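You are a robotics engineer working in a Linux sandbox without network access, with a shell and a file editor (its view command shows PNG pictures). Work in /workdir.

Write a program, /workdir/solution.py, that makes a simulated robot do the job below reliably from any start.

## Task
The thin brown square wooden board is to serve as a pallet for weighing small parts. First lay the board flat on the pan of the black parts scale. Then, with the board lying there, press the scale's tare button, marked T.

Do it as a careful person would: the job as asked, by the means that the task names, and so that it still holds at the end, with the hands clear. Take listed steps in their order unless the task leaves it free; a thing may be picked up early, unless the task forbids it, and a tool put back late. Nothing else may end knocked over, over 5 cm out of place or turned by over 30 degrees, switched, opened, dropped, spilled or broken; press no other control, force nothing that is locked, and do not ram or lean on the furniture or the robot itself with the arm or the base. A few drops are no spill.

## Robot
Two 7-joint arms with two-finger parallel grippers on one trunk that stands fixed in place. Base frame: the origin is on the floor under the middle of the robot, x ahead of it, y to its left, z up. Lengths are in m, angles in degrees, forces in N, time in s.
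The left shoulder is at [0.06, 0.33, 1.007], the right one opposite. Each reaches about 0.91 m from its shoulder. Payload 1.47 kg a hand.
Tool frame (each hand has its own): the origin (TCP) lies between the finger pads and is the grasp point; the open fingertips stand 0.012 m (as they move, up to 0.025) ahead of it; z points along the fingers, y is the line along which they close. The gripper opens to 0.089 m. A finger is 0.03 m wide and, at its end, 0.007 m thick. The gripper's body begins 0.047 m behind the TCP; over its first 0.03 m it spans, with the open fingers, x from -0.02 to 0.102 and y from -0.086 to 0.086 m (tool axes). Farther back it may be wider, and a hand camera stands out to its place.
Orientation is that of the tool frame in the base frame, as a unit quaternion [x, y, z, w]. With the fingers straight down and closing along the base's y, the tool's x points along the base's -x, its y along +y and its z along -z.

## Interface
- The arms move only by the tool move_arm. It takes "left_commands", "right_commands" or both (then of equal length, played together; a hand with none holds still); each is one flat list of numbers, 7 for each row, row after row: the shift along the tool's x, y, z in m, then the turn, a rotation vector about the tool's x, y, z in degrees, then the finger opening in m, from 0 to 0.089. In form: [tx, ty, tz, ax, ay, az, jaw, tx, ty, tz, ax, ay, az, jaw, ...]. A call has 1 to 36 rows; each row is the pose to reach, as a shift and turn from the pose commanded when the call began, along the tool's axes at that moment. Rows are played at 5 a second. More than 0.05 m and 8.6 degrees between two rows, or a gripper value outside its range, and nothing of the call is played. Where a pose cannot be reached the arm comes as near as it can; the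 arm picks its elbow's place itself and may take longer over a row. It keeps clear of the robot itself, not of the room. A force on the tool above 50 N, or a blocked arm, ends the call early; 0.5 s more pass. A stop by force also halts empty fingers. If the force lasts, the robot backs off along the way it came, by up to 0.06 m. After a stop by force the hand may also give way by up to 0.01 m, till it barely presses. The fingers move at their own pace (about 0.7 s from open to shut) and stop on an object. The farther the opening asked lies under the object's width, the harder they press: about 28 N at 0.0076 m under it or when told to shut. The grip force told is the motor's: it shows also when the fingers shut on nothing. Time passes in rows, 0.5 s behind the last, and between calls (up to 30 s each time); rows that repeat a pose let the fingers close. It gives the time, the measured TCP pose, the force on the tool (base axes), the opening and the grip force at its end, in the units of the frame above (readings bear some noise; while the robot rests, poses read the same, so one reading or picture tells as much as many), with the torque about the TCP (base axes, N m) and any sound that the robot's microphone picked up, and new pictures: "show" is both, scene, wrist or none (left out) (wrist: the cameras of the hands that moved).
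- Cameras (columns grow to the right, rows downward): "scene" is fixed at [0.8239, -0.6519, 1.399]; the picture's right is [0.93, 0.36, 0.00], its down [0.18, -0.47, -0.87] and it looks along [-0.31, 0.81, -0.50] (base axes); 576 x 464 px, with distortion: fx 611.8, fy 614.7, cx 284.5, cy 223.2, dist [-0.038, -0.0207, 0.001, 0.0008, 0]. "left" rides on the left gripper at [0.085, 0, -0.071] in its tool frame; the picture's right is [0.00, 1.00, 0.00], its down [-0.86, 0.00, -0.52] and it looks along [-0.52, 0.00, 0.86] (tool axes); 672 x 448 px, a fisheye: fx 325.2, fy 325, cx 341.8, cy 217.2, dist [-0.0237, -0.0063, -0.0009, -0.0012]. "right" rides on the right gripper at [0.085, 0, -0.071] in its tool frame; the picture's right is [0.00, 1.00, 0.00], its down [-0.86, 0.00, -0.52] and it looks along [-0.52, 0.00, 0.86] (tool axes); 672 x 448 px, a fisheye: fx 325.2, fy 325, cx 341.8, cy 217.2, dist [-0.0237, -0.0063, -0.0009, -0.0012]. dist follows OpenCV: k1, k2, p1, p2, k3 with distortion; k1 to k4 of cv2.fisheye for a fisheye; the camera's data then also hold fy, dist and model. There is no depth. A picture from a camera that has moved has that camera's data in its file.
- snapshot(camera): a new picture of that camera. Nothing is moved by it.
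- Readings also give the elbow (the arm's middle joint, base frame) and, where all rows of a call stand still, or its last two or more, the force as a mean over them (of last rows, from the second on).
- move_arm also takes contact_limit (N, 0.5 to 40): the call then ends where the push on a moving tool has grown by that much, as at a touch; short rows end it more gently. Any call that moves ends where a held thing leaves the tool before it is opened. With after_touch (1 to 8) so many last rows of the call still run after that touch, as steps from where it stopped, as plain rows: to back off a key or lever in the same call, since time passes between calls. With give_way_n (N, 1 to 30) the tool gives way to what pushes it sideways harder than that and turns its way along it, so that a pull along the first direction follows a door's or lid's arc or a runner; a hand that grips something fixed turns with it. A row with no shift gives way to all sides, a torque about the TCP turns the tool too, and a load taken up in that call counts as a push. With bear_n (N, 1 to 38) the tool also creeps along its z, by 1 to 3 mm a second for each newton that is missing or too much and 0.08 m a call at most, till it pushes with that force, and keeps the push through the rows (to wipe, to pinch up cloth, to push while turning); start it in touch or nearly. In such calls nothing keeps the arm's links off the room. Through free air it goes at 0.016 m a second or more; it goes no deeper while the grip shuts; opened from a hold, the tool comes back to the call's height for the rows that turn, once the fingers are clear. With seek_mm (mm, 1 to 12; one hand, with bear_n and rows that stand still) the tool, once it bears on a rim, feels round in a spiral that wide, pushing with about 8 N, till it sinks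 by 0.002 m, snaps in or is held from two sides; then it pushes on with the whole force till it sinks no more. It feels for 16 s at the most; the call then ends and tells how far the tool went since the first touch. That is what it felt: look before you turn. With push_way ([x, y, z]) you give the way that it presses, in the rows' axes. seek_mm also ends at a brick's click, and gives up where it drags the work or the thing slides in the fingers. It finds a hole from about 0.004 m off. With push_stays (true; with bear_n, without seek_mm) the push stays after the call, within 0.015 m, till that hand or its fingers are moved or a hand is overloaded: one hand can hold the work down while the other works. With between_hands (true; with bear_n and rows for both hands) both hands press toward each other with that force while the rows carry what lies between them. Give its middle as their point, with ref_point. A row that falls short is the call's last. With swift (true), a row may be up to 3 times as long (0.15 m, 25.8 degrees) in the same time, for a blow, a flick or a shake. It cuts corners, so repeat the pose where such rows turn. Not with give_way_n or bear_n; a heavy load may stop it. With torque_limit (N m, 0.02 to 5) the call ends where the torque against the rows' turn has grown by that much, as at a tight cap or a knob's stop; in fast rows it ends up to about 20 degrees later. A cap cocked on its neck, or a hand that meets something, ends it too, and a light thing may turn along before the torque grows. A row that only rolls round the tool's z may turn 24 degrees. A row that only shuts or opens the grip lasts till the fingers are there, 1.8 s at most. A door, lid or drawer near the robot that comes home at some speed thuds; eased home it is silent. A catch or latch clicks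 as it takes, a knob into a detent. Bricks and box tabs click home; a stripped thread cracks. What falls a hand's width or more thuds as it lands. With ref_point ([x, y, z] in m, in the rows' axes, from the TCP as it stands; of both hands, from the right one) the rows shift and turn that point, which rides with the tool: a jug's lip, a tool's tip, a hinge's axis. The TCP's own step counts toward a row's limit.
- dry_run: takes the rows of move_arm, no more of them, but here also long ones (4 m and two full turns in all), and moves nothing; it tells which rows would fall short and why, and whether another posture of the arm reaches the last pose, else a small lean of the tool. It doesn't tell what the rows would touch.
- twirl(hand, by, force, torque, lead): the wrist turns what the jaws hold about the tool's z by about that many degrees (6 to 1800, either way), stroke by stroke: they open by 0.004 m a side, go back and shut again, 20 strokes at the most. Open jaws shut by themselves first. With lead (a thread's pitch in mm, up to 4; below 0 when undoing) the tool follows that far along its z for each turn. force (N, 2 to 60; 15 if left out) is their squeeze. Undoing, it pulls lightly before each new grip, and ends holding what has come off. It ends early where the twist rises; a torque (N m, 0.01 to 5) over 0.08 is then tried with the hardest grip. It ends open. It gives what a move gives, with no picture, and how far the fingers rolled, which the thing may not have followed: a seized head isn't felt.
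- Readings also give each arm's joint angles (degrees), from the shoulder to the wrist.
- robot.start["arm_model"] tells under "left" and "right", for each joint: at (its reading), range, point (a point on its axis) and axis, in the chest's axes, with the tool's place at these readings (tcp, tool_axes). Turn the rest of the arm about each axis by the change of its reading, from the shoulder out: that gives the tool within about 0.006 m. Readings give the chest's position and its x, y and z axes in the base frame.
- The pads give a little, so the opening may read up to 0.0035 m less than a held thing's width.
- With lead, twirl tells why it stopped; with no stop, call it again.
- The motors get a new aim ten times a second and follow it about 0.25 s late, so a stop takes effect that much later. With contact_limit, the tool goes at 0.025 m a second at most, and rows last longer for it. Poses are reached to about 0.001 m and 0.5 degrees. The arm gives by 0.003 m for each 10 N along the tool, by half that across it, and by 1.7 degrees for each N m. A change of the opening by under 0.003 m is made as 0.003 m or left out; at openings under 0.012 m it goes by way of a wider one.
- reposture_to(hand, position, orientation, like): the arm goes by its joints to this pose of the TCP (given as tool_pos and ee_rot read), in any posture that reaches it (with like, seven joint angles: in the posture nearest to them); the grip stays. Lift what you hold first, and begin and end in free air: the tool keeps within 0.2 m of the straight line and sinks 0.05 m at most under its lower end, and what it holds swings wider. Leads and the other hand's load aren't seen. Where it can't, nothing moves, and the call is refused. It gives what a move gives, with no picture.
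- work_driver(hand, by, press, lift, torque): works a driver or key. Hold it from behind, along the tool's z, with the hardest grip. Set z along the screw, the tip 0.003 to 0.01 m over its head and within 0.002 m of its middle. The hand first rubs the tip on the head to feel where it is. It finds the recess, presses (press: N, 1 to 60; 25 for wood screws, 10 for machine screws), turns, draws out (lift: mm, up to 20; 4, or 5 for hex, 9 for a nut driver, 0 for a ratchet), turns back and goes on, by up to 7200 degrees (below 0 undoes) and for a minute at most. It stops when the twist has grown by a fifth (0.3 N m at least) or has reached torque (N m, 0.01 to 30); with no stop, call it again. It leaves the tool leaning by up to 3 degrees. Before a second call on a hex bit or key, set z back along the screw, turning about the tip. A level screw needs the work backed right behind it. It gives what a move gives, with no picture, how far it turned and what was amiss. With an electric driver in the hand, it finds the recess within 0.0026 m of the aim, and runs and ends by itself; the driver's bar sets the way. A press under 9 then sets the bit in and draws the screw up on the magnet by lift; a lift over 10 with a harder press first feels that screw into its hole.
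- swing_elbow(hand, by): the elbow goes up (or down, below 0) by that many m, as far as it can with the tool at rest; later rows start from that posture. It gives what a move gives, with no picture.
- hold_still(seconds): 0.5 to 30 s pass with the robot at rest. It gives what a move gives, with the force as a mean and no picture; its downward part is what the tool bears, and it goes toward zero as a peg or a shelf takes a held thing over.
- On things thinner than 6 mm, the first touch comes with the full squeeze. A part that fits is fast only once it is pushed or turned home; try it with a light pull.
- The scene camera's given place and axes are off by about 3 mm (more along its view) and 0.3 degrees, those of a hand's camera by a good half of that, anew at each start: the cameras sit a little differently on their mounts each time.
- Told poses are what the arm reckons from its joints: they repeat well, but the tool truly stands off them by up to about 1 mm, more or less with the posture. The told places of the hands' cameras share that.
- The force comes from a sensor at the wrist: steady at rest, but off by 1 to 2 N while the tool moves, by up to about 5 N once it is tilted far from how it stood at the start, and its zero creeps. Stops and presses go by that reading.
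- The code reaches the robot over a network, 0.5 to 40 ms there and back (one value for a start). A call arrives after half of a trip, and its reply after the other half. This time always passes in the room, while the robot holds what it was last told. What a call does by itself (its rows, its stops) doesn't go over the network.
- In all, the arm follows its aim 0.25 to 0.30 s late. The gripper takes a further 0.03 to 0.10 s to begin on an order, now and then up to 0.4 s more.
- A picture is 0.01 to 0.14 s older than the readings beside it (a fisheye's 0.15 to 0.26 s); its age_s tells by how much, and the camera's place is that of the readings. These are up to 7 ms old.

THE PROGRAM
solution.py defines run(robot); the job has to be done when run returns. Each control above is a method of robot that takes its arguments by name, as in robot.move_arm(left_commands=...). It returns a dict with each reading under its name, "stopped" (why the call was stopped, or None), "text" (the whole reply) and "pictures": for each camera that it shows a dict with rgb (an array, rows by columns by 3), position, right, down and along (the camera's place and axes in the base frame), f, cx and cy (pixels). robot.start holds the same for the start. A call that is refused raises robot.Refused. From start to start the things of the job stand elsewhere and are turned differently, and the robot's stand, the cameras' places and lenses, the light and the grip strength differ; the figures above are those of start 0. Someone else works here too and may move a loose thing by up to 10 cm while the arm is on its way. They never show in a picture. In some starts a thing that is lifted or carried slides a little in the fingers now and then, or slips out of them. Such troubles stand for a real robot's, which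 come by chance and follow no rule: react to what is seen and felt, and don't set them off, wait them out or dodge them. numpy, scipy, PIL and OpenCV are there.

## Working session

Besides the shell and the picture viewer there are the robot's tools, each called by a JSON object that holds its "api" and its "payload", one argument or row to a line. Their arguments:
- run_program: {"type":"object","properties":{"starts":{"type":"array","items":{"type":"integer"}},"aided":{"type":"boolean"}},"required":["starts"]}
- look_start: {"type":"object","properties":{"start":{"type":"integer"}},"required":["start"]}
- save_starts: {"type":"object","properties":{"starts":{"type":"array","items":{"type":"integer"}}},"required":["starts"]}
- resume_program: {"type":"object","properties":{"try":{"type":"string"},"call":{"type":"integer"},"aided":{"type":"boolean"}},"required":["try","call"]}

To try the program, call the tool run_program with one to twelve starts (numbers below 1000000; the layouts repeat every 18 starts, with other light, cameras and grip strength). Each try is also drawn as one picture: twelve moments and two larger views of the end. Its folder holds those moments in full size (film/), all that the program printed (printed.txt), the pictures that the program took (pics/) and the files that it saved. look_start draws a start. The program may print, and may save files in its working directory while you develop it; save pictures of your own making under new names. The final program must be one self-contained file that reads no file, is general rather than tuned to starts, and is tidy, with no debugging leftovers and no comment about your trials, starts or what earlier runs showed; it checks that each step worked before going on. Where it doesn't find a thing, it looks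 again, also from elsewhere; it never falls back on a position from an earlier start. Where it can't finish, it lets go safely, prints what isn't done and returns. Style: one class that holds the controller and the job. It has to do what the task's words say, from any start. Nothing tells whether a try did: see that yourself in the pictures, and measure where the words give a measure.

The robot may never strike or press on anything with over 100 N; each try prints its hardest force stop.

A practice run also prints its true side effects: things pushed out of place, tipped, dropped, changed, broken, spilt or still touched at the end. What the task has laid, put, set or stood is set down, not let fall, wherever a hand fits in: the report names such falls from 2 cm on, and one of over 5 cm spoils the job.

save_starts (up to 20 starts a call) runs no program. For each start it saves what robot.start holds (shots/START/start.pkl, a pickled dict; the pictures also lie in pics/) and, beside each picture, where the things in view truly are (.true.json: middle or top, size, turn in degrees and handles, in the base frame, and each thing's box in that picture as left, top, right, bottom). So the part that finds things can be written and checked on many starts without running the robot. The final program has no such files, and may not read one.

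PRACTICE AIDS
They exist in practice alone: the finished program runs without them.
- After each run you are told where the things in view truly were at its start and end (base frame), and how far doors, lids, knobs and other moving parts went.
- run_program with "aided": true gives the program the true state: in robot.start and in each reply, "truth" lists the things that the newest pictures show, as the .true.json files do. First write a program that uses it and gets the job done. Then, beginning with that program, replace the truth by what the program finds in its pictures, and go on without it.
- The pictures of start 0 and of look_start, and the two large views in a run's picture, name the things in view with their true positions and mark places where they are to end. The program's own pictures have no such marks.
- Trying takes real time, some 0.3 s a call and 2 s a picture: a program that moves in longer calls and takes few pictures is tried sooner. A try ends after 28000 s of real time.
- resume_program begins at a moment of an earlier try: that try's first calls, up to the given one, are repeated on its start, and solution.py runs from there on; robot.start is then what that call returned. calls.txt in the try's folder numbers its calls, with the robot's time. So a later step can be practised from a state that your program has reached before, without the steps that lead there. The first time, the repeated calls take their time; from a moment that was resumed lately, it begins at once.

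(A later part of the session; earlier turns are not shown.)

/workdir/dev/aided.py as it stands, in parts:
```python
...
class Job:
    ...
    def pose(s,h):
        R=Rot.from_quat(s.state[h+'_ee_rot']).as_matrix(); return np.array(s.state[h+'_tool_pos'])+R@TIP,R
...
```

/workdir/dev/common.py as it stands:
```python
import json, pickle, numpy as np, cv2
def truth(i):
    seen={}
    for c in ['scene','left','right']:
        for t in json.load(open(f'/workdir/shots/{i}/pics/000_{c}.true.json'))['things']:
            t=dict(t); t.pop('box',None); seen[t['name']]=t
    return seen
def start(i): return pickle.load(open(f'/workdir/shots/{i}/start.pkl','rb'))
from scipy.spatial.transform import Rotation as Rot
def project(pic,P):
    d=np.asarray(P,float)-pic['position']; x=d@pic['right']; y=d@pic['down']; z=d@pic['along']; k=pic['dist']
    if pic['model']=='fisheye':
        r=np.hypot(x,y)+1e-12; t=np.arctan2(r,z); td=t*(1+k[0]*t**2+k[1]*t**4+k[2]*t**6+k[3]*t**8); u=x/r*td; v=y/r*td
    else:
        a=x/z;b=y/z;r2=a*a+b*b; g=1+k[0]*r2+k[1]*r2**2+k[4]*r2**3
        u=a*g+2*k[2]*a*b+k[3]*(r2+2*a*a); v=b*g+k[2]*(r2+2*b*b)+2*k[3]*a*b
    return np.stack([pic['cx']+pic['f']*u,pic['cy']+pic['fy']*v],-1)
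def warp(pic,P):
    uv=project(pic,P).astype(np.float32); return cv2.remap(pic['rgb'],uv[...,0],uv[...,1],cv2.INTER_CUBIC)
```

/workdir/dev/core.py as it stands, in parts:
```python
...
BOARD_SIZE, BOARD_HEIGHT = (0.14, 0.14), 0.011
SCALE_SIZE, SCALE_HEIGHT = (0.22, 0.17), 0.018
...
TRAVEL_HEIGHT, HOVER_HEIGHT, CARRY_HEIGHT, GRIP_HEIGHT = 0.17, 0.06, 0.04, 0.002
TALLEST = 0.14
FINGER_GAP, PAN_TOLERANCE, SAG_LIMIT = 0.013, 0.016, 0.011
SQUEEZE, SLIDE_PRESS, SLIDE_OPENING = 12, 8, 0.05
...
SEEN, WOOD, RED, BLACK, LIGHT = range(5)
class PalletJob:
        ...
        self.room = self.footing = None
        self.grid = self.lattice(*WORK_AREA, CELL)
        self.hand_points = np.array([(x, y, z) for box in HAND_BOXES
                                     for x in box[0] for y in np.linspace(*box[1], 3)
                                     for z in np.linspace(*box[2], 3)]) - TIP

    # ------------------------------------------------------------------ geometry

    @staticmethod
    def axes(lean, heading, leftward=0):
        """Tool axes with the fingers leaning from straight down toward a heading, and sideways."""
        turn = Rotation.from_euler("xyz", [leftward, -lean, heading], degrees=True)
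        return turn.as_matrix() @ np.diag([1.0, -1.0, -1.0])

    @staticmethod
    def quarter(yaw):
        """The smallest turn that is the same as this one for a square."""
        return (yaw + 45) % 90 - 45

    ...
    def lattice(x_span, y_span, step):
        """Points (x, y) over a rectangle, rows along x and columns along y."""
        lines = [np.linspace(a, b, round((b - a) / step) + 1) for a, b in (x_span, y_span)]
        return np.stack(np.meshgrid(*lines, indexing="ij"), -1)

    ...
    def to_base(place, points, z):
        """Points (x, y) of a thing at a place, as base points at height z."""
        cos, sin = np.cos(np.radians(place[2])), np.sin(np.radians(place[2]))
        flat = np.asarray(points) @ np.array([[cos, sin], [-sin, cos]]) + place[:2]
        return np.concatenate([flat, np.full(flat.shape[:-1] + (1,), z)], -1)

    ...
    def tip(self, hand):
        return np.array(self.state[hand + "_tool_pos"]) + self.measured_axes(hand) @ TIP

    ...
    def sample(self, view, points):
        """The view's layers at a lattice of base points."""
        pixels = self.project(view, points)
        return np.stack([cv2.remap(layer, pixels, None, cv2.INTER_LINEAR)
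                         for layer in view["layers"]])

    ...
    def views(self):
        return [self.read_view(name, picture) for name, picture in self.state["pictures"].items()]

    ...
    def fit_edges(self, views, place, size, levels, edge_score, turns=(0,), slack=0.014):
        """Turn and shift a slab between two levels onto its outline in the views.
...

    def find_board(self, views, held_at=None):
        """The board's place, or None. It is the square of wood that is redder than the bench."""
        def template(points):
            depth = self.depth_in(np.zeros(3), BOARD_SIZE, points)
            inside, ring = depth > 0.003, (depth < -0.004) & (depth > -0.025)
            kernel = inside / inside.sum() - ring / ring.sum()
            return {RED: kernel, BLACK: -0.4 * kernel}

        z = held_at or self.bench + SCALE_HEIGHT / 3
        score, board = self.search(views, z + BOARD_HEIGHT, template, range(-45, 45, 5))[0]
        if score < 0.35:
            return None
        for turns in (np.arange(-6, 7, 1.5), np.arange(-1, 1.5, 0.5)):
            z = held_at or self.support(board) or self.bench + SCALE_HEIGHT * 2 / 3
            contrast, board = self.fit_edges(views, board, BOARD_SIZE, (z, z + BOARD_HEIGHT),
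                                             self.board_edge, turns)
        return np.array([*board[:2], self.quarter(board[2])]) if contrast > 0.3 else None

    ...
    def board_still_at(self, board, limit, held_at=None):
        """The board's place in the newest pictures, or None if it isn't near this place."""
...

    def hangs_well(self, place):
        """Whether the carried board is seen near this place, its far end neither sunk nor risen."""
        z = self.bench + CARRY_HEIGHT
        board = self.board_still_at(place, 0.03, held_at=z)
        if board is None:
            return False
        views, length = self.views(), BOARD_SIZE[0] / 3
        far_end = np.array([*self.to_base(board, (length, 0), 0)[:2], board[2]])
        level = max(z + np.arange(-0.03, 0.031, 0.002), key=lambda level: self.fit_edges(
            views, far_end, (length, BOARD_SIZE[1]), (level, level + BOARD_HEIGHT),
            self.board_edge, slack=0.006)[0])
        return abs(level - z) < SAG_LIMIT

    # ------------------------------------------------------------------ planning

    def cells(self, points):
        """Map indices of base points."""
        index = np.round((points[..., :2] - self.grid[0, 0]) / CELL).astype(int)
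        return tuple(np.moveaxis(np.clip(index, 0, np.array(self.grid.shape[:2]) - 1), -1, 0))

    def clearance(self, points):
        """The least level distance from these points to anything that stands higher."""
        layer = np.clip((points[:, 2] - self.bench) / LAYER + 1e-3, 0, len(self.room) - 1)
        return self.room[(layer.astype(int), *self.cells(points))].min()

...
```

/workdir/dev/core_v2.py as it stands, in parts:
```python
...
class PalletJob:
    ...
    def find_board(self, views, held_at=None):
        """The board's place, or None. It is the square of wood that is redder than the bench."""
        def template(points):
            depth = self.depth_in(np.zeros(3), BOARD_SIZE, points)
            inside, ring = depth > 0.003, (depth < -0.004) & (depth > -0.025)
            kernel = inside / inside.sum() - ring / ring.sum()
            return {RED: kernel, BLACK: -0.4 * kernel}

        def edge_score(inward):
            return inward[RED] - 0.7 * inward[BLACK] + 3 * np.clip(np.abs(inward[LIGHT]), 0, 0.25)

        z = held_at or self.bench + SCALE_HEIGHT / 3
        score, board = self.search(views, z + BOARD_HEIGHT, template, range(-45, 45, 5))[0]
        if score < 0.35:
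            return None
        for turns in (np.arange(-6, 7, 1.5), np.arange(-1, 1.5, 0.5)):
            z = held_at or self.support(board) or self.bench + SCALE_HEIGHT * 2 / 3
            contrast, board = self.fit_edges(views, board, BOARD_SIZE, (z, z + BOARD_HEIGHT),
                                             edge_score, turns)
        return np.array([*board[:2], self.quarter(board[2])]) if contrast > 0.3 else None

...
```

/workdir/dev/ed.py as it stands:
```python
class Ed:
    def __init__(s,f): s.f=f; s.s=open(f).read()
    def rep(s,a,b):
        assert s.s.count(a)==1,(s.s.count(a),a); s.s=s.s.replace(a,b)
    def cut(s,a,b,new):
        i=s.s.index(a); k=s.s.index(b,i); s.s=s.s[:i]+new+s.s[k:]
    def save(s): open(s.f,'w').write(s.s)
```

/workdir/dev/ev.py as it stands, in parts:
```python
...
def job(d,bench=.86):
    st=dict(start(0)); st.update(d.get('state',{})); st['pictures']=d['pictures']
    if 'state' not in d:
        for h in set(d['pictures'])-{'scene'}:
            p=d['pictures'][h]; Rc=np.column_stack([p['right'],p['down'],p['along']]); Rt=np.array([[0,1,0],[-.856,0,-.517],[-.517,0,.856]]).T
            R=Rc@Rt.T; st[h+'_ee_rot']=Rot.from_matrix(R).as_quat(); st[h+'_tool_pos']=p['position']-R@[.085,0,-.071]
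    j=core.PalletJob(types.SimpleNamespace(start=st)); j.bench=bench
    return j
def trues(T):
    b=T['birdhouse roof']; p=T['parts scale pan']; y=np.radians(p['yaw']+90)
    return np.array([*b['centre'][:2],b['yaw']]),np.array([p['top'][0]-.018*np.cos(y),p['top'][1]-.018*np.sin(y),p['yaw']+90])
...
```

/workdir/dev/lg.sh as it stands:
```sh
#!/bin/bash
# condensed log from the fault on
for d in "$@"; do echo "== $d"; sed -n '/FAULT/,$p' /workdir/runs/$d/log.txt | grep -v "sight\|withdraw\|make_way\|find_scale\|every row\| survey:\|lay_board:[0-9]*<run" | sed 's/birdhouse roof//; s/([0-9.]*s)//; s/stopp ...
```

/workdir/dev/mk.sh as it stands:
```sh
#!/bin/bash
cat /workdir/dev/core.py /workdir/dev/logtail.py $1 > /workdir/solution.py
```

```bash
cd /workdir && for d in 015_start51 015_start69 015_start62; do N=200 W=120 dev/lg.sh $d | grep -v "close_in\|feel_down\|TRUTH  *\[" | head -36; done; cd dev; python3 - <<'E'
import pickle,glob
for f in sorted(glob.glob('../runs/015*/v*.pkl')):
    d=pickle.load(open(f,'rb'))
    if not str(d.get('tag','')).startswith('carry:'): continue
    b=d['truth'].get('birdhouse roof')
    if b: print(f[8:-4],b['tilt'],b['foot_top_z'],end=' | ')
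E
```

```text
== 015_start51
 find_board [ 0.526 0.053 40. ] err [1.5 0.8] 0.0 
 find_board [ 0.525 0.051 40. ] err [ 1.4 -0.6] 0.0 
15 carry_board:766 t38 l[428 76 862] r[534 -45 862] F[0 0 0] F[-1 0 0] 
16 carry:697 t40 l[433 72 862] r[532 -44 863] F[-9 10 6] F[ 6 -9 0] 
17 carry:697 t43 l[471 106 898] r[569 -10 904] F[-8 9 -1] F[ 7 -10 0] 
 find_board [ 0.563 0.086 38. ] err [-0. 1.9] -1.0 
 hangs_well False 
18 carry:697 t45 l[471 106 882] r[569 -10 887] F[-8 9 -1] F[ 7 -10 0] 
19 carry:697 t51 l[470 106 862] r[570 -11 866] F[-1 2 0] F[ 1 -2 0] STOP 25 (left hand): contact
20 set_down:759 t52 l[466 112 862] r[574 -17 866] F[0 0 0] F[0 0 0] 
21 set_down:759 t53 l[460 118 862] r[580 -23 866] F[0 0 0] F[-1 -1 0] 
 find_board [ 0.563 0.084 40. ] err [-0.2 0.5] 1.0 
 find_board [ 0.564 0.084 39.5 ] err [1.2 0.4] 0.5 
 find_board [ 0.565 0.084 39.5 ] err [ 1.9 -0.4] 0.5 
31 carry:697 t74 l[512 136 861] r[609 19 863] F[-9 10 4] F[ 7 -9 0] 
32 carry:697 t76 l[509 138 898] r[607 21 904] F[-8 10 -1] F[ 7 -10 0] 
 find_board [ 0.563 0.084 39.5 ] err [-0.2 0.5] 0.5 
 hangs_well True 
33 carry:697 t81 l[733 122 903] r[740 -31 903] F[ 0 12 -1] F[ -1 -12 0] 
 find_board [0.744 0.046 0.5 ] err [ 1. -0.] -0.5 
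 hangs_well True 
34 carry:697 t85 l[786 209 903] r[793 57 901] F[ 0 12 0] F[ -1 -12 0] 
 find_board [0.797 0.133 2. ] err [ 1.1 -0.9] 0.0 
 centre_over_pan True 
35 carry:697 t87 l[786 209 885] r[794 57 884] F[ 0 12 0] F[ -1 -12 0] 
36 carry:697 t89 l[787 210 880] r[795 57 881] F[0 1 0] F[-1 -2 1] STOP 8 (right hand): contact
37 set_down:759 t91 l[786 217 880] r[795 50 881] F[0 0 0] F[-1 -1 1] 
38 set_down:759 t92 l[785 226 880] r[795 42 881] F[0 0 0] F[-1 0 1] 
 find_board [0.796 0.135 2.5 ] err [-1. 1.9] 0.5 
42 inspect_scale:831 t105 r[ 654 77 1005] F[-1 0 1] 
 find_board [0.8 0.132 2. ] err [ 3.1 -1.2] 0.0 
43 press_tare:844 t108 r[698 75 890] F[-1 0 1] 
45 bear_down:241 t111 r[698 75 879] F[-2 -1 6] 
46 press_tare:851 t113 r[699 75 915] F[-1 0 1] 
 press_tare True 
== 015_start69
FAULT ('against', 0.5735, 0.084) carry_board
 find_board [ 0.526 0.054 39.5 ] err [1.6 2.1] -0.5 
 find_board [ 0.525 0.056 39. ] err [0.5 3.6] -1.0 
15 carry:697 t38 l[473 104 861] r[570 -10 863] F[-8 10 4] F[ 7 -9 0] 
16 carry:697 t39 l[473 105 862] r[569 -10 868] F[-7 8 -1] F[ 6 -9 0] 
17 carry:697 t42 l[521 135 862] r[617 19 867] F[-8 9 -1] F[ 6 -10 0] 
18 carry:697 t43 l[521 135 861] r[617 18 866] F[-2 1 0] F[ 0 -1 0] STOP 4 (left hand): contact
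19 set_down:759 t44 l[516 141 861] r[622 13 866] F[0 0 0] F[0 0 0] 
20 set_down:759 t46 l[511 147 860] r[627 7 867] F[0 0 0] F[0 0 0] 
 find_board [ 0.573 0.081 38.5 ] err [-0. 0.9] 0.5 
 find_board [ 0.573 0.082 38. ] err [0.1 2.3] 0.0 
 find_board [ 0.573 0.082 38. ] err [0.3 2.4] 0.0 
30 carry:697 t66 l[523 134 862] r[615 17 863] F[-8 10 4] F[ 6 -9 -1] 
31 carry:697 t69 l[510 136 898] r[603 19 903] F[-8 10 -1] F[ 7 -10 0] 
 find_board [ 0.56 0.083 36.5 ] err [-1.6 1.8] -1.5 
 hangs_well True 
32 carry:697 t74 l[738 116 903] r[744 -33 903] F[-1 12 0] F[ 0 -12 0] 
 find_board [0.748 0.043 1.5 ] err [0.9 0.9] -0.5 
 hangs_well True 
33 carry:697 t77 l[789 207 902] r[795 58 901] F[-1 12 -1] F[ 0 -12 0] 
 find_board [0.798 0.134 2.5 ] err [0.1 0.9] -0.5 
 centre_over_pan True 
34 carry:697 t79 l[789 207 886] r[795 58 883] F[-1 12 0] F[ 0 -12 -1] 
35 carry:697 t81 l[789 209 880] r[796 58 880] F[-1 2 0] F[ 0 -2 0] STOP 8 (right hand): contact
36 set_down:759 t83 l[788 215 880] r[796 51 880] F[-1 0 0] F[0 0 0] 
37 set_down:759 t84 l[788 224 880] r[796 43 880] F[-1 0 0] F[0 0 0] 
 find_board [0.801 0.134 2.5 ] err [3. 1.] -0.5 
41 inspect_scale:831 t97 r[ 658 77 1006] F[0 0 0] 
 find_board [0.801 0.133 3. ] err [ 3.1 -0.2] 0.0 
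42 press_tare:844 t101 r[697 76 889] F[0 0 0] 
44 bear_down:241 t104 r[698 75 878] F[-1 -1 6] heard: click
45 press_tare:851 t105 r[698 75 914] F[0 0 0] 
 press_tare True 
47 inspect_scale:831 t108 r[ 657 74 1005] F[0 0 0] 
 find_board [0.801 0.133 2.5 ] err [ 3.1 -0.2] -0.5 
== 015_start62
FAULT ('tip', 12) hangs_well
28 roll:979 t65 l[627 -97 899] r[ 627 -247 903] F[ 0 12 -1] F[ 0 -12 -1] 
 find_board [ 0.637 -0.171 -1.5 ] err [-0.9 1.1] -1.5 
 hangs_well True 
29 carry:697 t68 l[672 -1 899] r[ 669 -151 904] F[ 0 12 -1] F[ 0 -12 0] 
 find_board [ 0.68 -0.075 -2.5 ] err [-0.7 1. ] -0.5 
 hangs_well False 
30 carry:697 t72 l[628 -98 903] r[ 626 -248 904] F[ 0 11 -1] F[ 0 -12 -1] 
31 carry:697 t74 l[628 -98 884] r[ 626 -247 885] F[ 0 12 -1] F[ 0 -13 0] 
32 carry:697 t80 l[628 -97 862] r[ 627 -249 863] F[0 1 0] F[ 0 -2 0] STOP 26 (left hand): contact
33 set_down:759 t81 l[628 -90 862] r[ 627 -255 863] F[0 0 0] F[0 0 0] 
34 set_down:759 t82 l[628 -82 861] r[ 627 -264 863] F[0 0 0] F[0 0 0] 
 find_board [ 0.641 -0.172 0. ] err [3. 1.] 0.0 
 find_board [ 0.639 -0.174 -0.5 ] err [ 1. -1.] -0.5 
 find_board [ 0.638 -0.175 -0.5 ] err [ 0. -1.9] -0.5 
44 carry:697 t104 l[635 -99 862] r[ 630 -249 862] F[-1 11 3] F[ -1 -12 1] 
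45 carry:697 t106 l[632 -99 899] r[ 626 -249 901] F[ 1 12 -1] F[ 0 -12 -1] 
 find_board [ 0.637 -0.173 -2. ] err [-0.9 1.1] 0.0 
 hangs_well True 
46 carry:697 t110 l[673 -3 902] r[ 671 -153 903] F[ 0 12 -1] F[ 0 -13 -1] 
 find_board [ 0.681 -0.08 -0.5 ] err [ 0. -2.] 0.5 
 hangs_well True 
47 carry:697 t112 l[685 29 902] r[ 684 -121 903] F[ 0 12 -1] F[ 0 -12 -1] 
 find_board [ 0.693 -0.047 0.5 ] err [-1.1 -1. ] 0.5 
 hangs_well True 
48 carry:697 t116 l[739 156 902] r[742 7 905] F[ 0 12 -1] F[ 0 -12 -1] 
 find_board [0.75 0.08 3. ] err [ 0. -1.] 1.0 
 centre_over_pan True 
49 carry:697 t119 l[739 156 883] r[742 7 885] F[ 0 12 0] F[ 0 -12 -1] 
50 carry:697 t121 l[739 157 880] r[743 6 880] F[0 1 0] F[ 0 -2 0] STOP 8 (left hand): contact
51 set_down:759 t122 l[739 164 880] r[743 -1 880] F[0 0 0] F[0 0 0] 
52 set_down:759 t124 l[739 172 880] r[743 -9 880] F[0 0 0] F[0 0 0] 
 find_board [0.751 0.081 2. ] err [ 1.1 -1.1] 0.0 
56 inspect_scale:831 t136 r[ 605 26 1005] F[0 0 0] 
 find_board [0.751 0.081 2. ] err [ 1.1 -1.1] 0.0 
015_start51/v17 2 [0.895, 0.912] | 015_start51/v32 2 [0.896, 0.913] | 015_start51/v33 0 [0.901, 0.912] | 015_start51/v34 1 [0.898, 0.913] | 015_start62/v27 1 [0.898, 0.911] | 015_start62/v29 13 [0.88, 0.926] | 015_start62/v30 13 [0.883, 0.926] | 015_start62/v45 1 [0.897, 0.91] | 015_start62/v46 1 [0.899, 0.913] | 015_start62/v47 1 [0.899, 0.913] | 015_start62/v48 1 [0.899, 0.914] | 015_start69/v31 2 [0.896, 0.912] | 015_start69/v32 0 [0.9, 0.912] | 015_start69/v33 1 [0.898, 0.912] | 
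```

```bash
cd /workdir/dev && cat > tilt.py <<'E'
from ev import *
from multiprocessing import Pool
def one(f):
    d=pickle.load(open(f,'rb'))
    if not str(d['tag']).startswith(('carry:','roll')): return
    j=job(d); b,s=trues(d['truth']); j.scale=s; T=d['truth']['birdhouse roof']
    z=.86+(.04 if '/01' in f and int(f.split('/')[2][:3])>=15 else .034)
    v=[x for x in j.views() if x['name']!='scene']
    ac=j.tip('left')-j.tip('right'); yaw=np.degrees(np.arctan2(-ac[0],ac[1]))
    bo=j.find_board(v,z)
    if bo is None: return f[8:-4]+' NONE'
    bo[2]=yaw+j.quarter(bo[2]-yaw)
    out=[]
    for L,at in((.047,.047),(.03,.054)):
        fr=np.array([*j.to_base(bo,(at,0),0)[:2],bo[2]])
        rs=np.arange(-.03,.031,.002)
        fits=[j.fit_edges(v,fr,(L,.14),(z+r,z+r+.011),j.board_edge,slack=.006)[0] for r in rs]
        k=int(np.argmax(fits)); out.append('%.0f (%.2f)'%(1000*rs[k],fits[k]))
    return '%s tilt %d dz true %.0f est %s'%(f[8:-4],T['tilt'],1000*(T['centre'][2]-.0055-z),out)
if __name__=='__main__':
    with Pool(2) as p:
        for r in p.imap(one,[f for q in sys.argv[1:] for f in sorted(glob.glob('../runs/%s*/v*.pkl'%q))]):
            if r: print(r)
E
python3 tilt.py 015 014_start51 011_start27 011_start28 012; ls ../runs/015_start62/pics | grep -v json | tr '\n' ' '
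```

```text
015_start51/v17 tilt 2 dz true -1 est ['-4 (0.73)', '-8 (0.78)']
015_start51/v32 tilt 2 dz true -1 est ['-2 (0.93)', '-2 (0.99)']
015_start51/v33 tilt 0 dz true 2 est ['0 (1.00)', '0 (0.99)']
015_start51/v34 tilt 1 dz true -0 est ['2 (1.04)', '2 (1.04)']
015_start62/v27 tilt 1 dz true -0 est ['14 (0.90)', '12 (0.87)']
015_start62/v28 tilt 12 dz true -2 est ['10 (0.79)', '-14 (0.85)']
015_start62/v29 tilt 13 dz true -2 est ['-12 (0.82)', '-12 (0.88)']
015_start62/v30 tilt 13 dz true -0 est ['12 (0.79)', '-14 (0.87)']
015_start62/v45 tilt 1 dz true -2 est ['-2 (0.87)', '-2 (0.84)']
015_start62/v46 tilt 1 dz true 1 est ['0 (0.90)', '0 (0.90)']
015_start62/v47 tilt 1 dz true 1 est ['0 (0.90)', '0 (0.89)']
015_start62/v48 tilt 1 dz true 2 est ['2 (1.12)', '2 (1.08)']
015_start69/v31 tilt 2 dz true -1 est ['-2 (0.85)', '-2 (0.88)']
015_start69/v32 tilt 0 dz true 1 est ['2 (1.05)', '0 (1.07)']
015_start69/v33 tilt 1 dz true -0 est ['0 (1.14)', '0 (1.13)']
014_start51/v19 tilt 4 dz true -3 est ['-10 (0.69)', '-10 (0.69)']
014_start51/v21 tilt 7 dz true -6 est ['-10 (0.81)', '-8 (0.77)']
014_start51/v38 tilt 11 dz true -1 est ['-12 (1.21)', '-12 (1.28)']
011_start27/v15 tilt 1 dz true -1 est ['-10 (0.51)', '-4 (0.49)']
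011_start27/v16 tilt 1 dz true -1 est ['-8 (1.13)', '-8 (1.07)']
011_start27/v17 tilt 1 dz true 1 est ['-6 (1.13)', '-6 (1.11)']
011_start27/v18 tilt 1 dz true -12 est ['-18 (1.11)', '30 (1.18)']
011_start28/v76 tilt 1 dz true -1 est ['-6 (0.79)', '-6 (0.69)']
011_start28/v77 tilt 1 dz true -0 est ['-4 (0.98)', '-4 (0.98)']
011_start28/v78 tilt 2 dz true 1 est ['-4 (1.11)', '-4 (0.93)']
011_start28/v79 tilt 2 dz true -11 est ['-16 (1.17)', '-16 (0.93)']
012_start28/v17 tilt 2 dz true -0 est ['-2 (1.02)', '-6 (1.00)']
012_start32/v17 tilt 2 dz true -0 est ['0 (1.08)', '-2 (1.06)']
012_start34/v17 tilt 1 dz true 1 est ['-4 (1.06)', '-4 (1.01)']
012_start35/v17 tilt 1 dz true 1 est ['-4 (1.08)', '-6 (1.03)']
000_left.png 000_right.png 000_scene.png 003_left.png 003_right.png 003_scene.png 010_left.png 010_right.png 010_scene.png 014_right.png 014_scene.png 023_left.png 023_right.png 023_scene.png 026_left.png 026_right.png 026_scene.png 029_left.png 029_right.png 029_scene.png 032_left.png 032_right.png 034_left.png 034_right.png 035_left.png 035_right.png 037_left.png 037_right.png 046_left.png 046_right.png 046_scene.png 049_left.png 049_right.png 049_scene.png 052_left.png 052_right.png 052_scene.png 055_left.png 055_right.png 057_left.png 057_right.png 058_left.png 058_right.png 060_left.png 060_right.png 068_left.png 068_right.png 068_scene.png 070_right.png 077_right.png 
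```

```bash
cd /workdir/runs/015_start62 && python3 -c "
from PIL import Image
fs=['pics/032_left.png','pics/032_right.png','pics/034_left.png','pics/034_right.png']
ims=[Image.open(f).convert('RGB') for f in fs]
W,H=ims[0].size
o=Image.new('RGB',(2*W,2*H))
for i,m in enumerate(ims): o.paste(m,((i%2)*W,(i//2)*H))
o.save('/workdir/dev/t.png')"
```

```text
(no output)
```

View /workdir/dev/t.png

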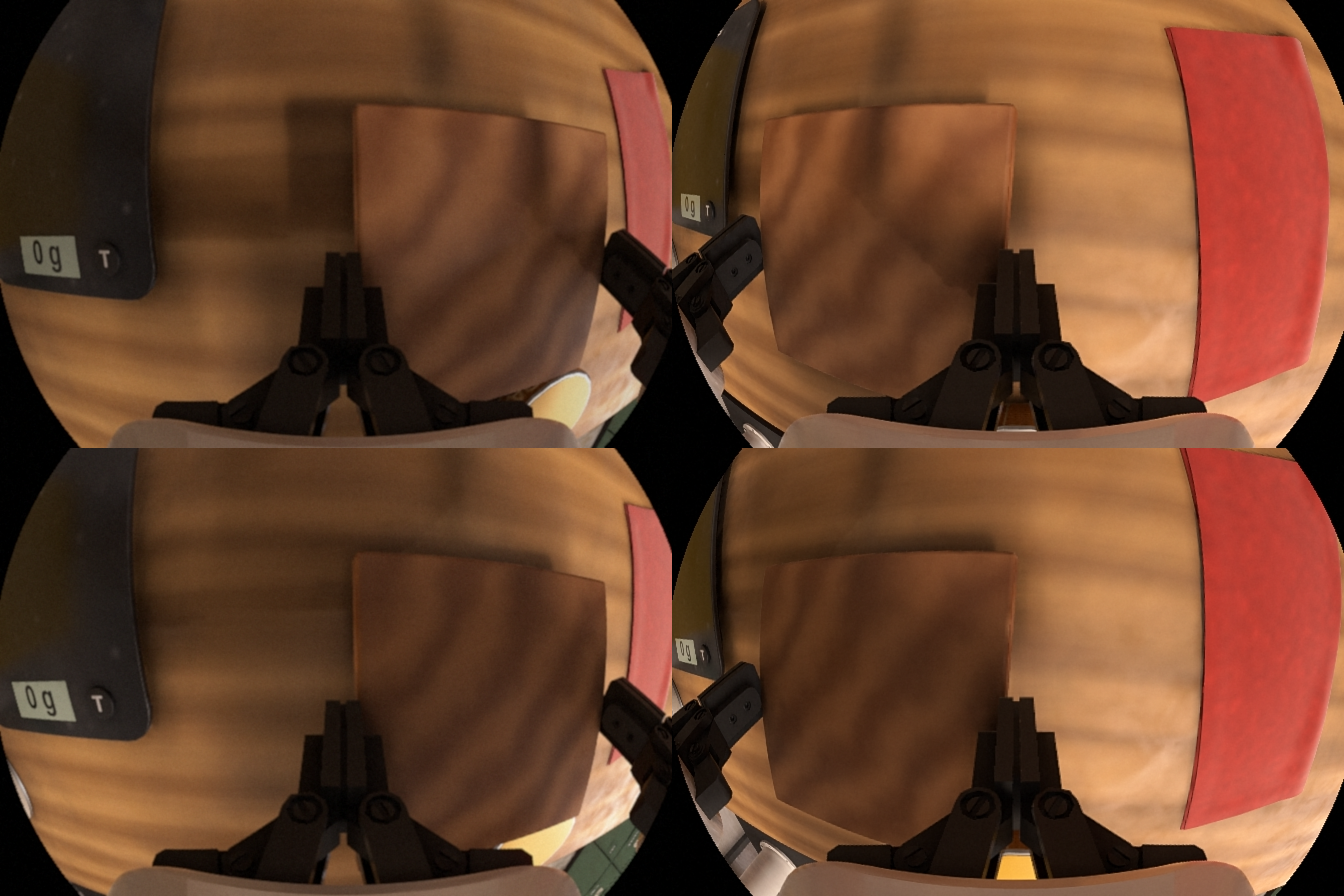

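```bash
cd /workdir/dev && cat > tilt.py <<'E'
from ev import *
from scipy import ndimage
from multiprocessing import Pool
import itertools
def one(f):
    d=pickle.load(open(f,'rb'))
    if not str(d['tag']).startswith(('carry:','roll')): return
    j=job(d); b,s=trues(d['truth']); j.scale=s; T=d['truth']['birdhouse roof']
    z=.86+(.04 if int(f.split('/')[2][:3])>=15 else .034)
    if T['centre'][2]<.89: return
    v=[x for x in j.views() if x['name']!='scene']
    ac=j.tip('left')-j.tip('right'); yaw=np.degrees(np.arctan2(-ac[0],ac[1]))
    bo=j.find_board(v,z)
    if bo is None: return f[8:-4]+' NONE'
    bo[2]=yaw+j.quarter(bo[2]-yaw)
    t=time.time()
    patch=j.lattice((-.02,.06),(-.05,.05),.002)
    def match(pose):
        pts=j.to_base(bo,patch,z+.011+pose[0]+pose[1]*patch[...,:1])
        g=[j.sample(x,pts)[core.LIGHT] for x in v]
        g=[ndimage.gaussian_filter(x,1)-ndimage.gaussian_filter(x,4) for x in g]
        return np.corrcoef(g[0].ravel(),g[1].ravel())[0,1]
    C=list(itertools.product(np.arange(-.01,.007,.002),np.arange(-.4,.41,.04)))
    m=[match(c) for c in C]; k=int(np.argmax(m))
    far=max(x for x,c in zip(m,C) if abs(c[1]-C[k][1])>.13)
    return '%s tilt %d dz %.0f | est dz %.0f pitch %.0f ncc %.2f far %.2f %.1fs'%(f[8:-4],T['tilt'],1000*(T['centre'][2]-.0055-z),1000*C[k][0],np.degrees(np.arctan(C[k][1])),m[k],far,time.time()-t)
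if __name__=='__main__':
    with Pool(2) as p:
        for r in p.imap(one,[f for q in sys.argv[1:] for f in sorted(glob.glob('../runs/%s*/v*.pkl'%q))]):
            if r: print(r)
E
python3 tilt.py 015 014 013 012 011
```

```text
015_start51/v17 tilt 2 dz -1 | est dz -4 pitch -0 ncc 0.96 far 0.68 0.6s
015_start51/v32 tilt 2 dz -1 | est dz -2 pitch -0 ncc 0.90 far 0.69 0.6s
015_start51/v33 tilt 0 dz 2 | est dz 2 pitch -5 ncc 0.84 far 0.64 0.5s
015_start51/v34 tilt 1 dz -0 | est dz 0 pitch -0 ncc 0.80 far 0.65 0.5s
015_start62/v27 tilt 1 dz -0 | est dz 0 pitch -0 ncc 0.81 far 0.59 0.4s
015_start62/v28 tilt 12 dz -2 | est dz 0 pitch -16 ncc 0.86 far 0.63 0.4s
015_start62/v29 tilt 13 dz -2 | est dz 0 pitch -16 ncc 0.70 far 0.44 0.3s
015_start62/v30 tilt 13 dz -0 | est dz 2 pitch -16 ncc 0.83 far 0.58 0.4s
015_start62/v45 tilt 1 dz -2 | est dz 0 pitch -2 ncc 0.81 far 0.55 0.3s
015_start62/v46 tilt 1 dz 1 | est dz 2 pitch -2 ncc 0.80 far 0.54 0.3s
015_start62/v47 tilt 1 dz 1 | est dz 2 pitch -2 ncc 0.83 far 0.56 0.3s
015_start62/v48 tilt 1 dz 2 | est dz 2 pitch -2 ncc 0.79 far 0.60 0.4s
015_start69/v31 tilt 2 dz -1 | est dz 0 pitch -2 ncc 0.86 far 0.55 0.4s
015_start69/v32 tilt 0 dz 1 | est dz 4 pitch -2 ncc 0.84 far 0.54 0.4s
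015_start69/v33 tilt 1 dz -0 | est dz 2 pitch -2 ncc 0.85 far 0.63 0.4s
014_start39/v29 tilt 1 dz 1 | est dz 4 pitch -7 ncc 0.72 far 0.54 0.4s
014_start39/v55 tilt 0 dz -0 | est dz 2 pitch -2 ncc 0.72 far 0.60 0.6s
014_start42/v25 tilt 1 dz -0 | est dz -2 pitch -0 ncc 0.93 far 0.71 0.5s
014_start43/v31 tilt 2 dz -0 | est dz 4 pitch -5 ncc 0.84 far 0.64 0.3s
014_start50/v18 tilt 2 dz 3 | est dz 2 pitch 2 ncc 0.84 far 0.71 0.3s
014_start50/v47 tilt 2 dz 1 | est dz 2 pitch 2 ncc 0.86 far 0.66 0.5s
014_start51/v19 tilt 4 dz -3 | est dz -4 pitch -5 ncc 0.94 far 0.65 0.3s
014_start51/v21 tilt 7 dz -6 | est dz -6 pitch -7 ncc 0.94 far 0.66 0.3s
014_start51/v38 tilt 11 dz -1 | est dz 0 pitch -11 ncc 0.79 far 0.57 0.3s
013_start45/v19 tilt 2 dz -0 | est dz 0 pitch 2 ncc 0.83 far 0.69 0.7s
013_start50/v18 tilt 2 dz -0 | est dz 0 pitch -0 ncc 0.88 far 0.64 0.4s
013_start52/v18 tilt 2 dz 1 | est dz 2 pitch -2 ncc 0.88 far 0.66 0.6s
013_start52/v39 tilt 2 dz 2 | est dz 2 pitch -0 ncc 0.91 far 0.71 0.5s
013_start53/v18 tilt 1 dz -0 | est dz 0 pitch -0 ncc 0.90 far 0.71 0.3s
013_start53/v58 tilt 1 dz -0 | est dz 0 pitch -0 ncc 0.90 far 0.68 0.3s
012_start28/v17 tilt 2 dz -0 | est dz -4 pitch -0 ncc 0.76 far 0.68 0.5s
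012_start32/v17 tilt 2 dz -0 | est dz 0 pitch -0 ncc 0.83 far 0.61 0.7s
012_start34/v17 tilt 1 dz 1 | est dz -4 pitch -0 ncc 0.91 far 0.74 0.3s
012_start35/v17 tilt 1 dz 1 | est dz -6 pitch -0 ncc 0.84 far 0.66 0.3s
011_start26/v24 tilt 0 dz -2 | est dz -2 pitch -2 ncc 0.78 far 0.66 0.3s
011_start26/v25 tilt 0 dz 1 | est dz 2 pitch -2 ncc 0.80 far 0.60 0.4s
011_start26/v26 tilt 1 dz 1 | est dz 2 pitch -2 ncc 0.87 far 0.66 0.4s
011_start27/v15 tilt 1 dz -1 | est dz -8 pitch -0 ncc 0.76 far 0.62 0.8s
011_start27/v16 tilt 1 dz -1 | est dz -6 pitch -2 ncc 0.86 far 0.69 0.3s
011_start27/v17 tilt 1 dz 1 | est dz -6 pitch -0 ncc 0.88 far 0.74 0.3s
011_start28/v76 tilt 1 dz -1 | est dz -4 pitch -2 ncc 0.67 far 0.58 0.6s
011_start28/v77 tilt 1 dz -0 | est dz -2 pitch -2 ncc 0.69 far 0.57 0.2s
011_start28/v78 tilt 2 dz 1 | est dz -2 pitch -2 ncc 0.57 far 0.53 0.2s
011_start29/v24 tilt 0 dz -2 | est dz -4 pitch -0 ncc 0.80 far 0.71 0.3s
011_start29/v25 tilt 1 dz 2 | est dz 0 pitch -2 ncc 0.84 far 0.74 0.4s
011_start29/v26 tilt 1 dz 1 | est dz 0 pitch -2 ncc 0.82 far 0.70 0.3s
011_start30/v24 tilt 0 dz -2 | est dz -2 pitch -0 ncc 0.85 far 0.73 0.6s
011_start30/v25 tilt 0 dz 1 | est dz 0 pitch -0 ncc 0.88 far 0.77 0.8s
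011_start30/v26 tilt 0 dz -0 | est dz 0 pitch -0 ncc 0.91 far 0.79 0.6s
011_start31/v24 tilt 0 dz -2 | est dz -2 pitch -2 ncc 0.84 far 0.70 0.6s
011_start31/v25 tilt 0 dz 1 | est dz 0 pitch -0 ncc 0.87 far 0.70 0.5s
011_start31/v26 tilt 0 dz 2 | est dz 2 pitch -2 ncc 0.85 far 0.77 0.3s
```

```bash
cd /workdir/dev && python3 - <<'E'
from ed import Ed
e=Ed('core.py')
e.cut("    def hangs_well(self, place):","    # ------------------------------------------------------------------ planning",'''    def hangs_well(self, place):
        """Whether the carried board is seen near this place, with neither end sunk.

        Its height and slope are those at which the hands' cameras agree best on its grain.
        """
        z = self.bench + CARRY_HEIGHT
        board = self.board_still_at(place, 0.03, held_at=z)
        if board is None:
            return False
        views, patch = self.views(), self.lattice((-0.02, 0.06), (-0.05, 0.05), 0.002)

        def grain(view, points):
            light = self.sample(view, points)[LIGHT]
            return (ndimage.gaussian_filter(light, 1) - ndimage.gaussian_filter(light, 4)).ravel()

        def agreement(rise, slope):
            points = self.to_base(board, patch, z + BOARD_HEIGHT + rise + slope * patch[..., :1])
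            return np.corrcoef([grain(view, points) for view in views])[0, 1]

        planes = itertools.product(np.linspace(-0.01, 0.006, 9), np.linspace(-0.4, 0.4, 21))
        rise, slope = max(planes, key=lambda plane: agreement(*plane))
        return abs(slope) * BOARD_SIZE[0] / 2 - rise < SAG_LIMIT

''')
e.rep("0.013, 0.016, 0.011","0.013, 0.016, 0.012")
# the board's edge score has one user again
e.cut("    @staticmethod\n    def board_edge","    def find_board(","")
e.rep('''        z = held_at or self.bench + SCALE_HEIGHT / 3
''','''        def edge_score(inward):
            return inward[RED] - 0.7 * inward[BLACK] + 3 * np.clip(np.abs(inward[LIGHT]), 0, 0.25)

        z = held_at or self.bench + SCALE_HEIGHT / 3
''')
e.rep("self.board_edge, turns)","edge_score, turns)")
e.save()
E
./mk.sh && python3 -m pyflakes core.py; awk 'length>100' core.py | wc -l
```

```text
18
python3.13: No module named pyflakes
```

{"api": "run_program", "payload": {
  "starts": [100,101,102,103,104,105]
}}

```text
start 100: the program ran to its end; ended at 85 s after 34 calls; force stops 0; side effects: none; picture: runs/016_start100/film.png
truly, at the start (base frame, m): birdhouse roof middle [0.567, -0.08, 0.865], turned -58.0 degrees; parts scale pan top [0.848, 0.03, 0.878], turned -90.0 degrees; parts scale tare button middle [0.744, -0.025, 0.879], slid to -0.0 (shut 0.0, open 0.002); wax tin middle [0.59, -0.31, 0.873], turned -90.0 degrees; enamel can middle [0.65, 0.19, 0.921], turned -90.0 degrees
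truly, at the end (base frame, m): birdhouse roof middle [0.85, 0.034, 0.883], turned -90.0 degrees; parts scale pan top [0.848, 0.03, 0.878], turned -90.0 degrees; parts scale tare button middle [0.744, -0.025, 0.879], slid to -0.0 (shut 0.0, open 0.002); enamel can middle [0.65, 0.19, 0.921], turned -90.0 degrees; wax tin middle [0.59, -0.31, 0.873], turned -90.0 degrees; paint mixer timer middle [0.704, 0.41, 0.91], turned to 0.0 degrees (shut 0.0, open 270.0); paint mixer door middle [0.721, 0.476, 1.121], turned to 0.0 degrees (shut 0.0, open 105.0)
truly, parts that move: parts scale tare button slides from 0 (shut) to 2 (open) mm: -0 at the start, -0 to 2 on the way, -0 at the end; paint mixer door turns from 0 (shut) to 105 (open) degrees: 0 at the start, 0 to 0 on the way, 0 at the end; paint mixer timer turns from 0 (shut) to 270 (open) degrees: 0 at the start, 0 to 0 on the way, 0 at the end; knobs drawer slides from 0 (shut) to 408 (open) mm: 0 at the start, 0 to 0 on the way, 0 at the end; seeds drawer slides from 0 (shut) to 408 (open) mm: -0 at the start, -0 to -0 on the way, -0 at the end; shims drawer slides from 0 (shut) to 408 (open) mm: 0 at the start, 0 to 0 on the way, 0 at the end; 16 mm bearing drawer slides from 0 (shut) to 115 (open) mm: 0 at the start, 0 to 0 on the way, 0 at the end; 19 mm bearing drawer slides from 0 (shut) to 115 (open) mm: 0 at the start, 0 to 0 on the way, 0 at the end
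Done: the board lies on the pan and the scale is tared.

start 101: the program ran to its end; ended at 108 s after 45 calls; force stops 0; side effects: none; picture: runs/016_start101/film.png
truly, at the start (base frame, m): birdhouse roof middle [0.563, 0.039, 0.865], turned -98.0 degrees; parts scale pan top [0.798, 0.08, 0.878], turned -90.0 degrees; parts scale tare button middle [0.694, 0.025, 0.879], slid to -0.0 (shut 0.0, open 0.002); enamel can middle [0.6, 0.24, 0.921], turned -90.0 degrees; wax tin middle [0.54, -0.26, 0.873], turned -90.0 degrees; paint mixer timer middle [0.654, 0.46, 0.91], turned to 0.0 degrees (shut 0.0, open 270.0); paint mixer door middle [0.671, 0.526, 1.121], turned to 0.0 degrees (shut 0.0, open 105.0); parts scale middle [0.78, 0.08, 0.869], turned -90.0 degrees
truly, at the end (base frame, m): birdhouse roof middle [0.799, 0.082, 0.883], turned -89.0 degrees; parts scale pan top [0.798, 0.08, 0.878], turned -90.0 degrees; parts scale tare button middle [0.694, 0.025, 0.879], slid to -0.0 (shut 0.0, open 0.002); enamel can middle [0.6, 0.24, 0.921], turned -90.0 degrees; wax tin middle [0.54, -0.26, 0.873], turned -90.0 degrees; parts scale middle [0.78, 0.08, 0.869], turned -90.0 degrees; paint mixer timer middle [0.654, 0.46, 0.91], turned to 0.0 degrees (shut 0.0, open 270.0); paint mixer door middle [0.671, 0.526, 1.121], turned to 0.0 degrees (shut 0.0, open 105.0); shop rag middle [0.72, -0.399, 0.861], its own corners [[0.588, -0.365, 0.861], [0.59, -0.367, 0.863], [0.825, -0.32, 0.863], [0.824, -0.318, 0.861]], 52% lying open
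truly, parts that move: parts scale tare button slides from 0 (shut) to 2 (open) mm: -0 at the start, -0 to 2 on the way, -0 at the end; paint mixer timer turns from 0 (shut) to 270 (open) degrees: 0 at the start, 0 to 0 on the way, 0 at the end; paint mixer door turns from 0 (shut) to 105 (open) degrees: 0 at the start, 0 to 0 on the way, 0 at the end; 19 mm bearing drawer slides from 0 (shut) to 115 (open) mm: 0 at the start, 0 to 0 on the way, 0 at the end; 16 mm bearing drawer slides from 0 (shut) to 115 (open) mm: 0 at the start, 0 to 0 on the way, 0 at the end; M8 washer drawer slides from 0 (shut) to 115 (open) mm: 0 at the start, 0 to 0 on the way, 0 at the end; M6 washer drawer slides from 0 (shut) to 115 (open) mm: 0 at the start, 0 to 0 on the way, 0 at the end; 22 mm bearing drawer slides from 0 (shut) to 115 (open) mm: 0 at the start, 0 to 0 on the way, 0 at the end
Done: the board lies on the pan and the scale is tared.

start 102: the program ran to its end; ended at 107 s after 45 calls; force stops 0; side effects: none; picture: runs/016_start102/film.png
truly, at the start (base frame, m): birdhouse roof middle [0.513, 0.008, 0.865], turned 113.0 degrees; parts scale pan top [0.798, 0.03, 0.878], turned -90.0 degrees; parts scale tare button middle [0.694, -0.025, 0.879], slid to -0.0 (shut 0.0, open 0.002); enamel can middle [0.6, 0.19, 0.921], turned -90.0 degrees; wax tin middle [0.54, -0.31, 0.873], turned -90.0 degrees; paint mixer timer middle [0.654, 0.41, 0.91], turned to 0.0 degrees (shut 0.0, open 270.0); paint mixer door middle [0.671, 0.476, 1.121], turned to 0.0 degrees (shut 0.0, open 105.0); parts scale middle [0.78, 0.03, 0.869], turned -90.0 degrees
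truly, at the end (base frame, m): birdhouse roof middle [0.797, 0.031, 0.883], turned 91.0 degrees; parts scale pan top [0.798, 0.03, 0.878], turned -90.0 degrees; parts scale tare button middle [0.694, -0.025, 0.879], slid to -0.0 (shut 0.0, open 0.002); enamel can middle [0.6, 0.19, 0.921], turned -90.0 degrees; wax tin middle [0.54, -0.31, 0.873], turned -90.0 degrees; paint mixer door middle [0.671, 0.476, 1.121], turned to 0.0 degrees (shut 0.0, open 105.0); paint mixer timer middle [0.654, 0.41, 0.91], turned to 0.0 degrees (shut 0.0, open 270.0); parts scale middle [0.78, 0.03, 0.869], turned -90.0 degrees
truly, parts that move: parts scale tare button slides from 0 (shut) to 2 (open) mm: -0 at the start, -0 to 2 on the way, -0 at the end; paint mixer timer turns from 0 (shut) to 270 (open) degrees: 0 at the start, 0 to 0 on the way, 0 at the end; paint mixer door turns from 0 (shut) to 105 (open) degrees: 0 at the start, 0 to 0 on the way, 0 at the end; 19 mm bearing drawer slides from 0 (shut) to 115 (open) mm: 0 at the start, 0 to 0 on the way, 0 at the end; 16 mm bearing drawer slides from 0 (shut) to 115 (open) mm: 0 at the start, 0 to 0 on the way, 0 at the end; M8 washer drawer slides from 0 (shut) to 115 (open) mm: 0 at the start, 0 to 0 on the way, 0 at the end; M6 washer drawer slides from 0 (shut) to 115 (open) mm: 0 at the start, 0 to 0 on the way, 0 at the end; 22 mm bearing drawer slides from 0 (shut) to 115 (open) mm: 0 at the start, 0 to 0 on the way, 0 at the end
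Done: the board lies on the pan and the scale is tared.

start 103: the program ran to its end; ended at 108 s after 45 calls; force stops 0; side effects: none; picture: runs/016_start103/film.png
truly, at the start (base frame, m): birdhouse roof middle [0.524, 0.067, 0.865], turned 164.0 degrees; parts scale pan top [0.798, 0.08, 0.878], turned -90.0 degrees; parts scale tare button middle [0.694, 0.025, 0.879], slid to -0.0 (shut 0.0, open 0.002); enamel can middle [0.6, 0.24, 0.921], turned -90.0 degrees; wax tin middle [0.54, -0.26, 0.873], turned -90.0 degrees; paint mixer timer middle [0.654, 0.46, 0.91], turned to 0.0 degrees (shut 0.0, open 270.0); paint mixer door middle [0.671, 0.526, 1.121], turned to 0.0 degrees (shut 0.0, open 105.0)
truly, at the end (base frame, m): birdhouse roof middle [0.799, 0.083, 0.883], turned -179.0 degrees; parts scale pan top [0.798, 0.08, 0.878], turned -90.0 degrees; parts scale tare button middle [0.694, 0.025, 0.879], slid to -0.0 (shut 0.0, open 0.002); enamel can middle [0.6, 0.24, 0.921], turned -90.0 degrees; wax tin middle [0.54, -0.26, 0.873], turned -90.0 degrees; parts scale middle [0.78, 0.08, 0.869], turned -90.0 degrees; paint mixer timer middle [0.654, 0.46, 0.91], turned to 0.0 degrees (shut 0.0, open 270.0); paint mixer door middle [0.671, 0.526, 1.121], turned to 0.0 degrees (shut 0.0, open 105.0)
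truly, parts that move: parts scale tare button slides from 0 (shut) to 2 (open) mm: -0 at the start, -0 to 2 on the way, -0 at the end; paint mixer timer turns from 0 (shut) to 270 (open) degrees: 0 at the start, 0 to 0 on the way, 0 at the end; paint mixer door turns from 0 (shut) to 105 (open) degrees: 0 at the start, 0 to 0 on the way, 0 at the end; 16 mm bearing drawer slides from 0 (shut) to 115 (open) mm: 0 at the start, 0 to 0 on the way, 0 at the end; 19 mm bearing drawer slides from 0 (shut) to 115 (open) mm: 0 at the start, 0 to 0 on the way, 0 at the end; M8 washer drawer slides from 0 (shut) to 115 (open) mm: 0 at the start, 0 to 0 on the way, 0 at the end; M6 washer drawer slides from 0 (shut) to 115 (open) mm: 0 at the start, 0 to 0 on the way, 0 at the end; 22 mm bearing drawer slides from 0 (shut) to 115 (open) mm: 0 at the start, 0 to 0 on the way, 0 at the end
Done: the board lies on the pan and the scale is tared.

start 104: the program ran to its end; ended at 85 s after 34 calls; force stops 0; side effects: none; picture: runs/016_start104/film.png
truly, at the start (base frame, m): birdhouse roof middle [0.5, 0.061, 0.865], turned 8.0 degrees; parts scale pan top [0.748, 0.13, 0.878], turned -90.0 degrees; parts scale tare button middle [0.644, 0.075, 0.879], slid to -0.0 (shut 0.0, open 0.002); enamel can middle [0.55, 0.29, 0.921], turned -90.0 degrees; wax tin middle [0.49, -0.21, 0.873], turned -90.0 degrees; paint mixer timer middle [0.604, 0.51, 0.91], turned to 0.0 degrees (shut 0.0, open 270.0); paint mixer door middle [0.621, 0.576, 1.121], turned to 0.0 degrees (shut 0.0, open 105.0); parts scale middle [0.73, 0.13, 0.869], turned -90.0 degrees
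truly, at the end (base frame, m): birdhouse roof middle [0.748, 0.133, 0.883], turned 1.0 degrees; parts scale pan top [0.748, 0.13, 0.878], turned -90.0 degrees; parts scale tare button middle [0.644, 0.075, 0.879], slid to -0.0 (shut 0.0, open 0.002); wax tin middle [0.49, -0.21, 0.873], turned -90.0 degrees; enamel can middle [0.55, 0.29, 0.921], turned -90.0 degrees; parts scale middle [0.73, 0.13, 0.869], turned -90.0 degrees; shop rag middle [0.67, -0.349, 0.861], its own corners [[0.538, -0.315, 0.861], [0.54, -0.317, 0.863], [0.775, -0.27, 0.863], [0.774, -0.268, 0.861]], 52% lying open
truly, parts that move: parts scale tare button slides from 0 (shut) to 2 (open) mm: -0 at the start, -0 to 2 on the way, -0 at the end; paint mixer timer turns from 0 (shut) to 270 (open) degrees: 0 at the start, 0 to 0 on the way, 0 at the end; paint mixer door turns from 0 (shut) to 105 (open) degrees: 0 at the start, 0 to 0 on the way, 0 at the end; 16 mm bearing drawer slides from 0 (shut) to 115 (open) mm: 0 at the start, 0 to 0 on the way, 0 at the end; M6 washer drawer slides from 0 (shut) to 115 (open) mm: 0 at the start, 0 to 0 on the way, 0 at the end; M6 brass drawer slides from 0 (shut) to 115 (open) mm: 0 at the start, 0 to 0 on the way, 0 at the end; M6 nut drawer slides from 0 (shut) to 115 (open) mm: 0 at the start, 0 to 0 on the way, 0 at the end; white hook drawer slides from 0 (shut) to 115 (open) mm: 0 at the start, 0 to 0 on the way, 0 at the end
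Done: the board lies on the pan and the scale is tared.

start 105: the program ran to its end; ended at 87 s after 34 calls; force stops 0; side effects: none; picture: runs/016_start105/film.png
truly, at the start (base frame, m): birdhouse roof middle [0.524, 0.052, 0.865], turned 40.0 degrees; parts scale pan top [0.798, 0.13, 0.878], turned -90.0 degrees; parts scale tare button middle [0.694, 0.075, 0.879], slid to -0.0 (shut 0.0, open 0.002); enamel can middle [0.6, 0.29, 0.921], turned -90.0 degrees; wax tin middle [0.54, -0.21, 0.873], turned -90.0 degrees
truly, at the end (base frame, m): birdhouse roof middle [0.797, 0.133, 0.883], turned 0.0 degrees; parts scale pan top [0.798, 0.13, 0.878], turned -90.0 degrees; parts scale tare button middle [0.694, 0.075, 0.879], slid to -0.0 (shut 0.0, open 0.002); wax tin middle [0.54, -0.21, 0.873], turned -90.0 degrees; enamel can middle [0.6, 0.29, 0.921], turned -90.0 degrees; parts scale middle [0.78, 0.13, 0.869], turned -90.0 degrees; shop rag middle [0.72, -0.349, 0.861], its own corners [[0.589, -0.315, 0.861], [0.59, -0.317, 0.863], [0.825, -0.27, 0.863], [0.825, -0.268, 0.861]], 52% lying open
truly, parts that move: parts scale tare button slides from 0 (shut) to 2 (open) mm: -0 at the start, -0 to 2 on the way, -0 at the end; paint mixer timer turns from 0 (shut) to 270 (open) degrees: 0 at the start, 0 to 0 on the way, 0 at the end; paint mixer door turns from 0 (shut) to 105 (open) degrees: 0 at the start, 0 to 0 on the way, 0 at the end; 22 mm bearing drawer slides from 0 (shut) to 115 (open) mm: 0 at the start, 0 to 0 on the way, 0 at the end; 26 mm bearing drawer slides from 0 (shut) to 115 (open) mm: 0 at the start, 0 to 0 on the way, 0 at the end; M10 washer drawer slides from 0 (shut) to 115 (open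) mm: 0 at the start, 0 to 0 on the way, 0 at the end; M12 washer drawer slides from 0 (shut) to 115 (open) mm: 0 at the start, 0 to 0 on the way, 0 at the end; 19 mm bearing drawer slides from 0 (shut) to 115 (open) mm: 0 at the start, 0 to 0 on the way, 0 at the end
Done: the board lies on the pan and the scale is tared.
```

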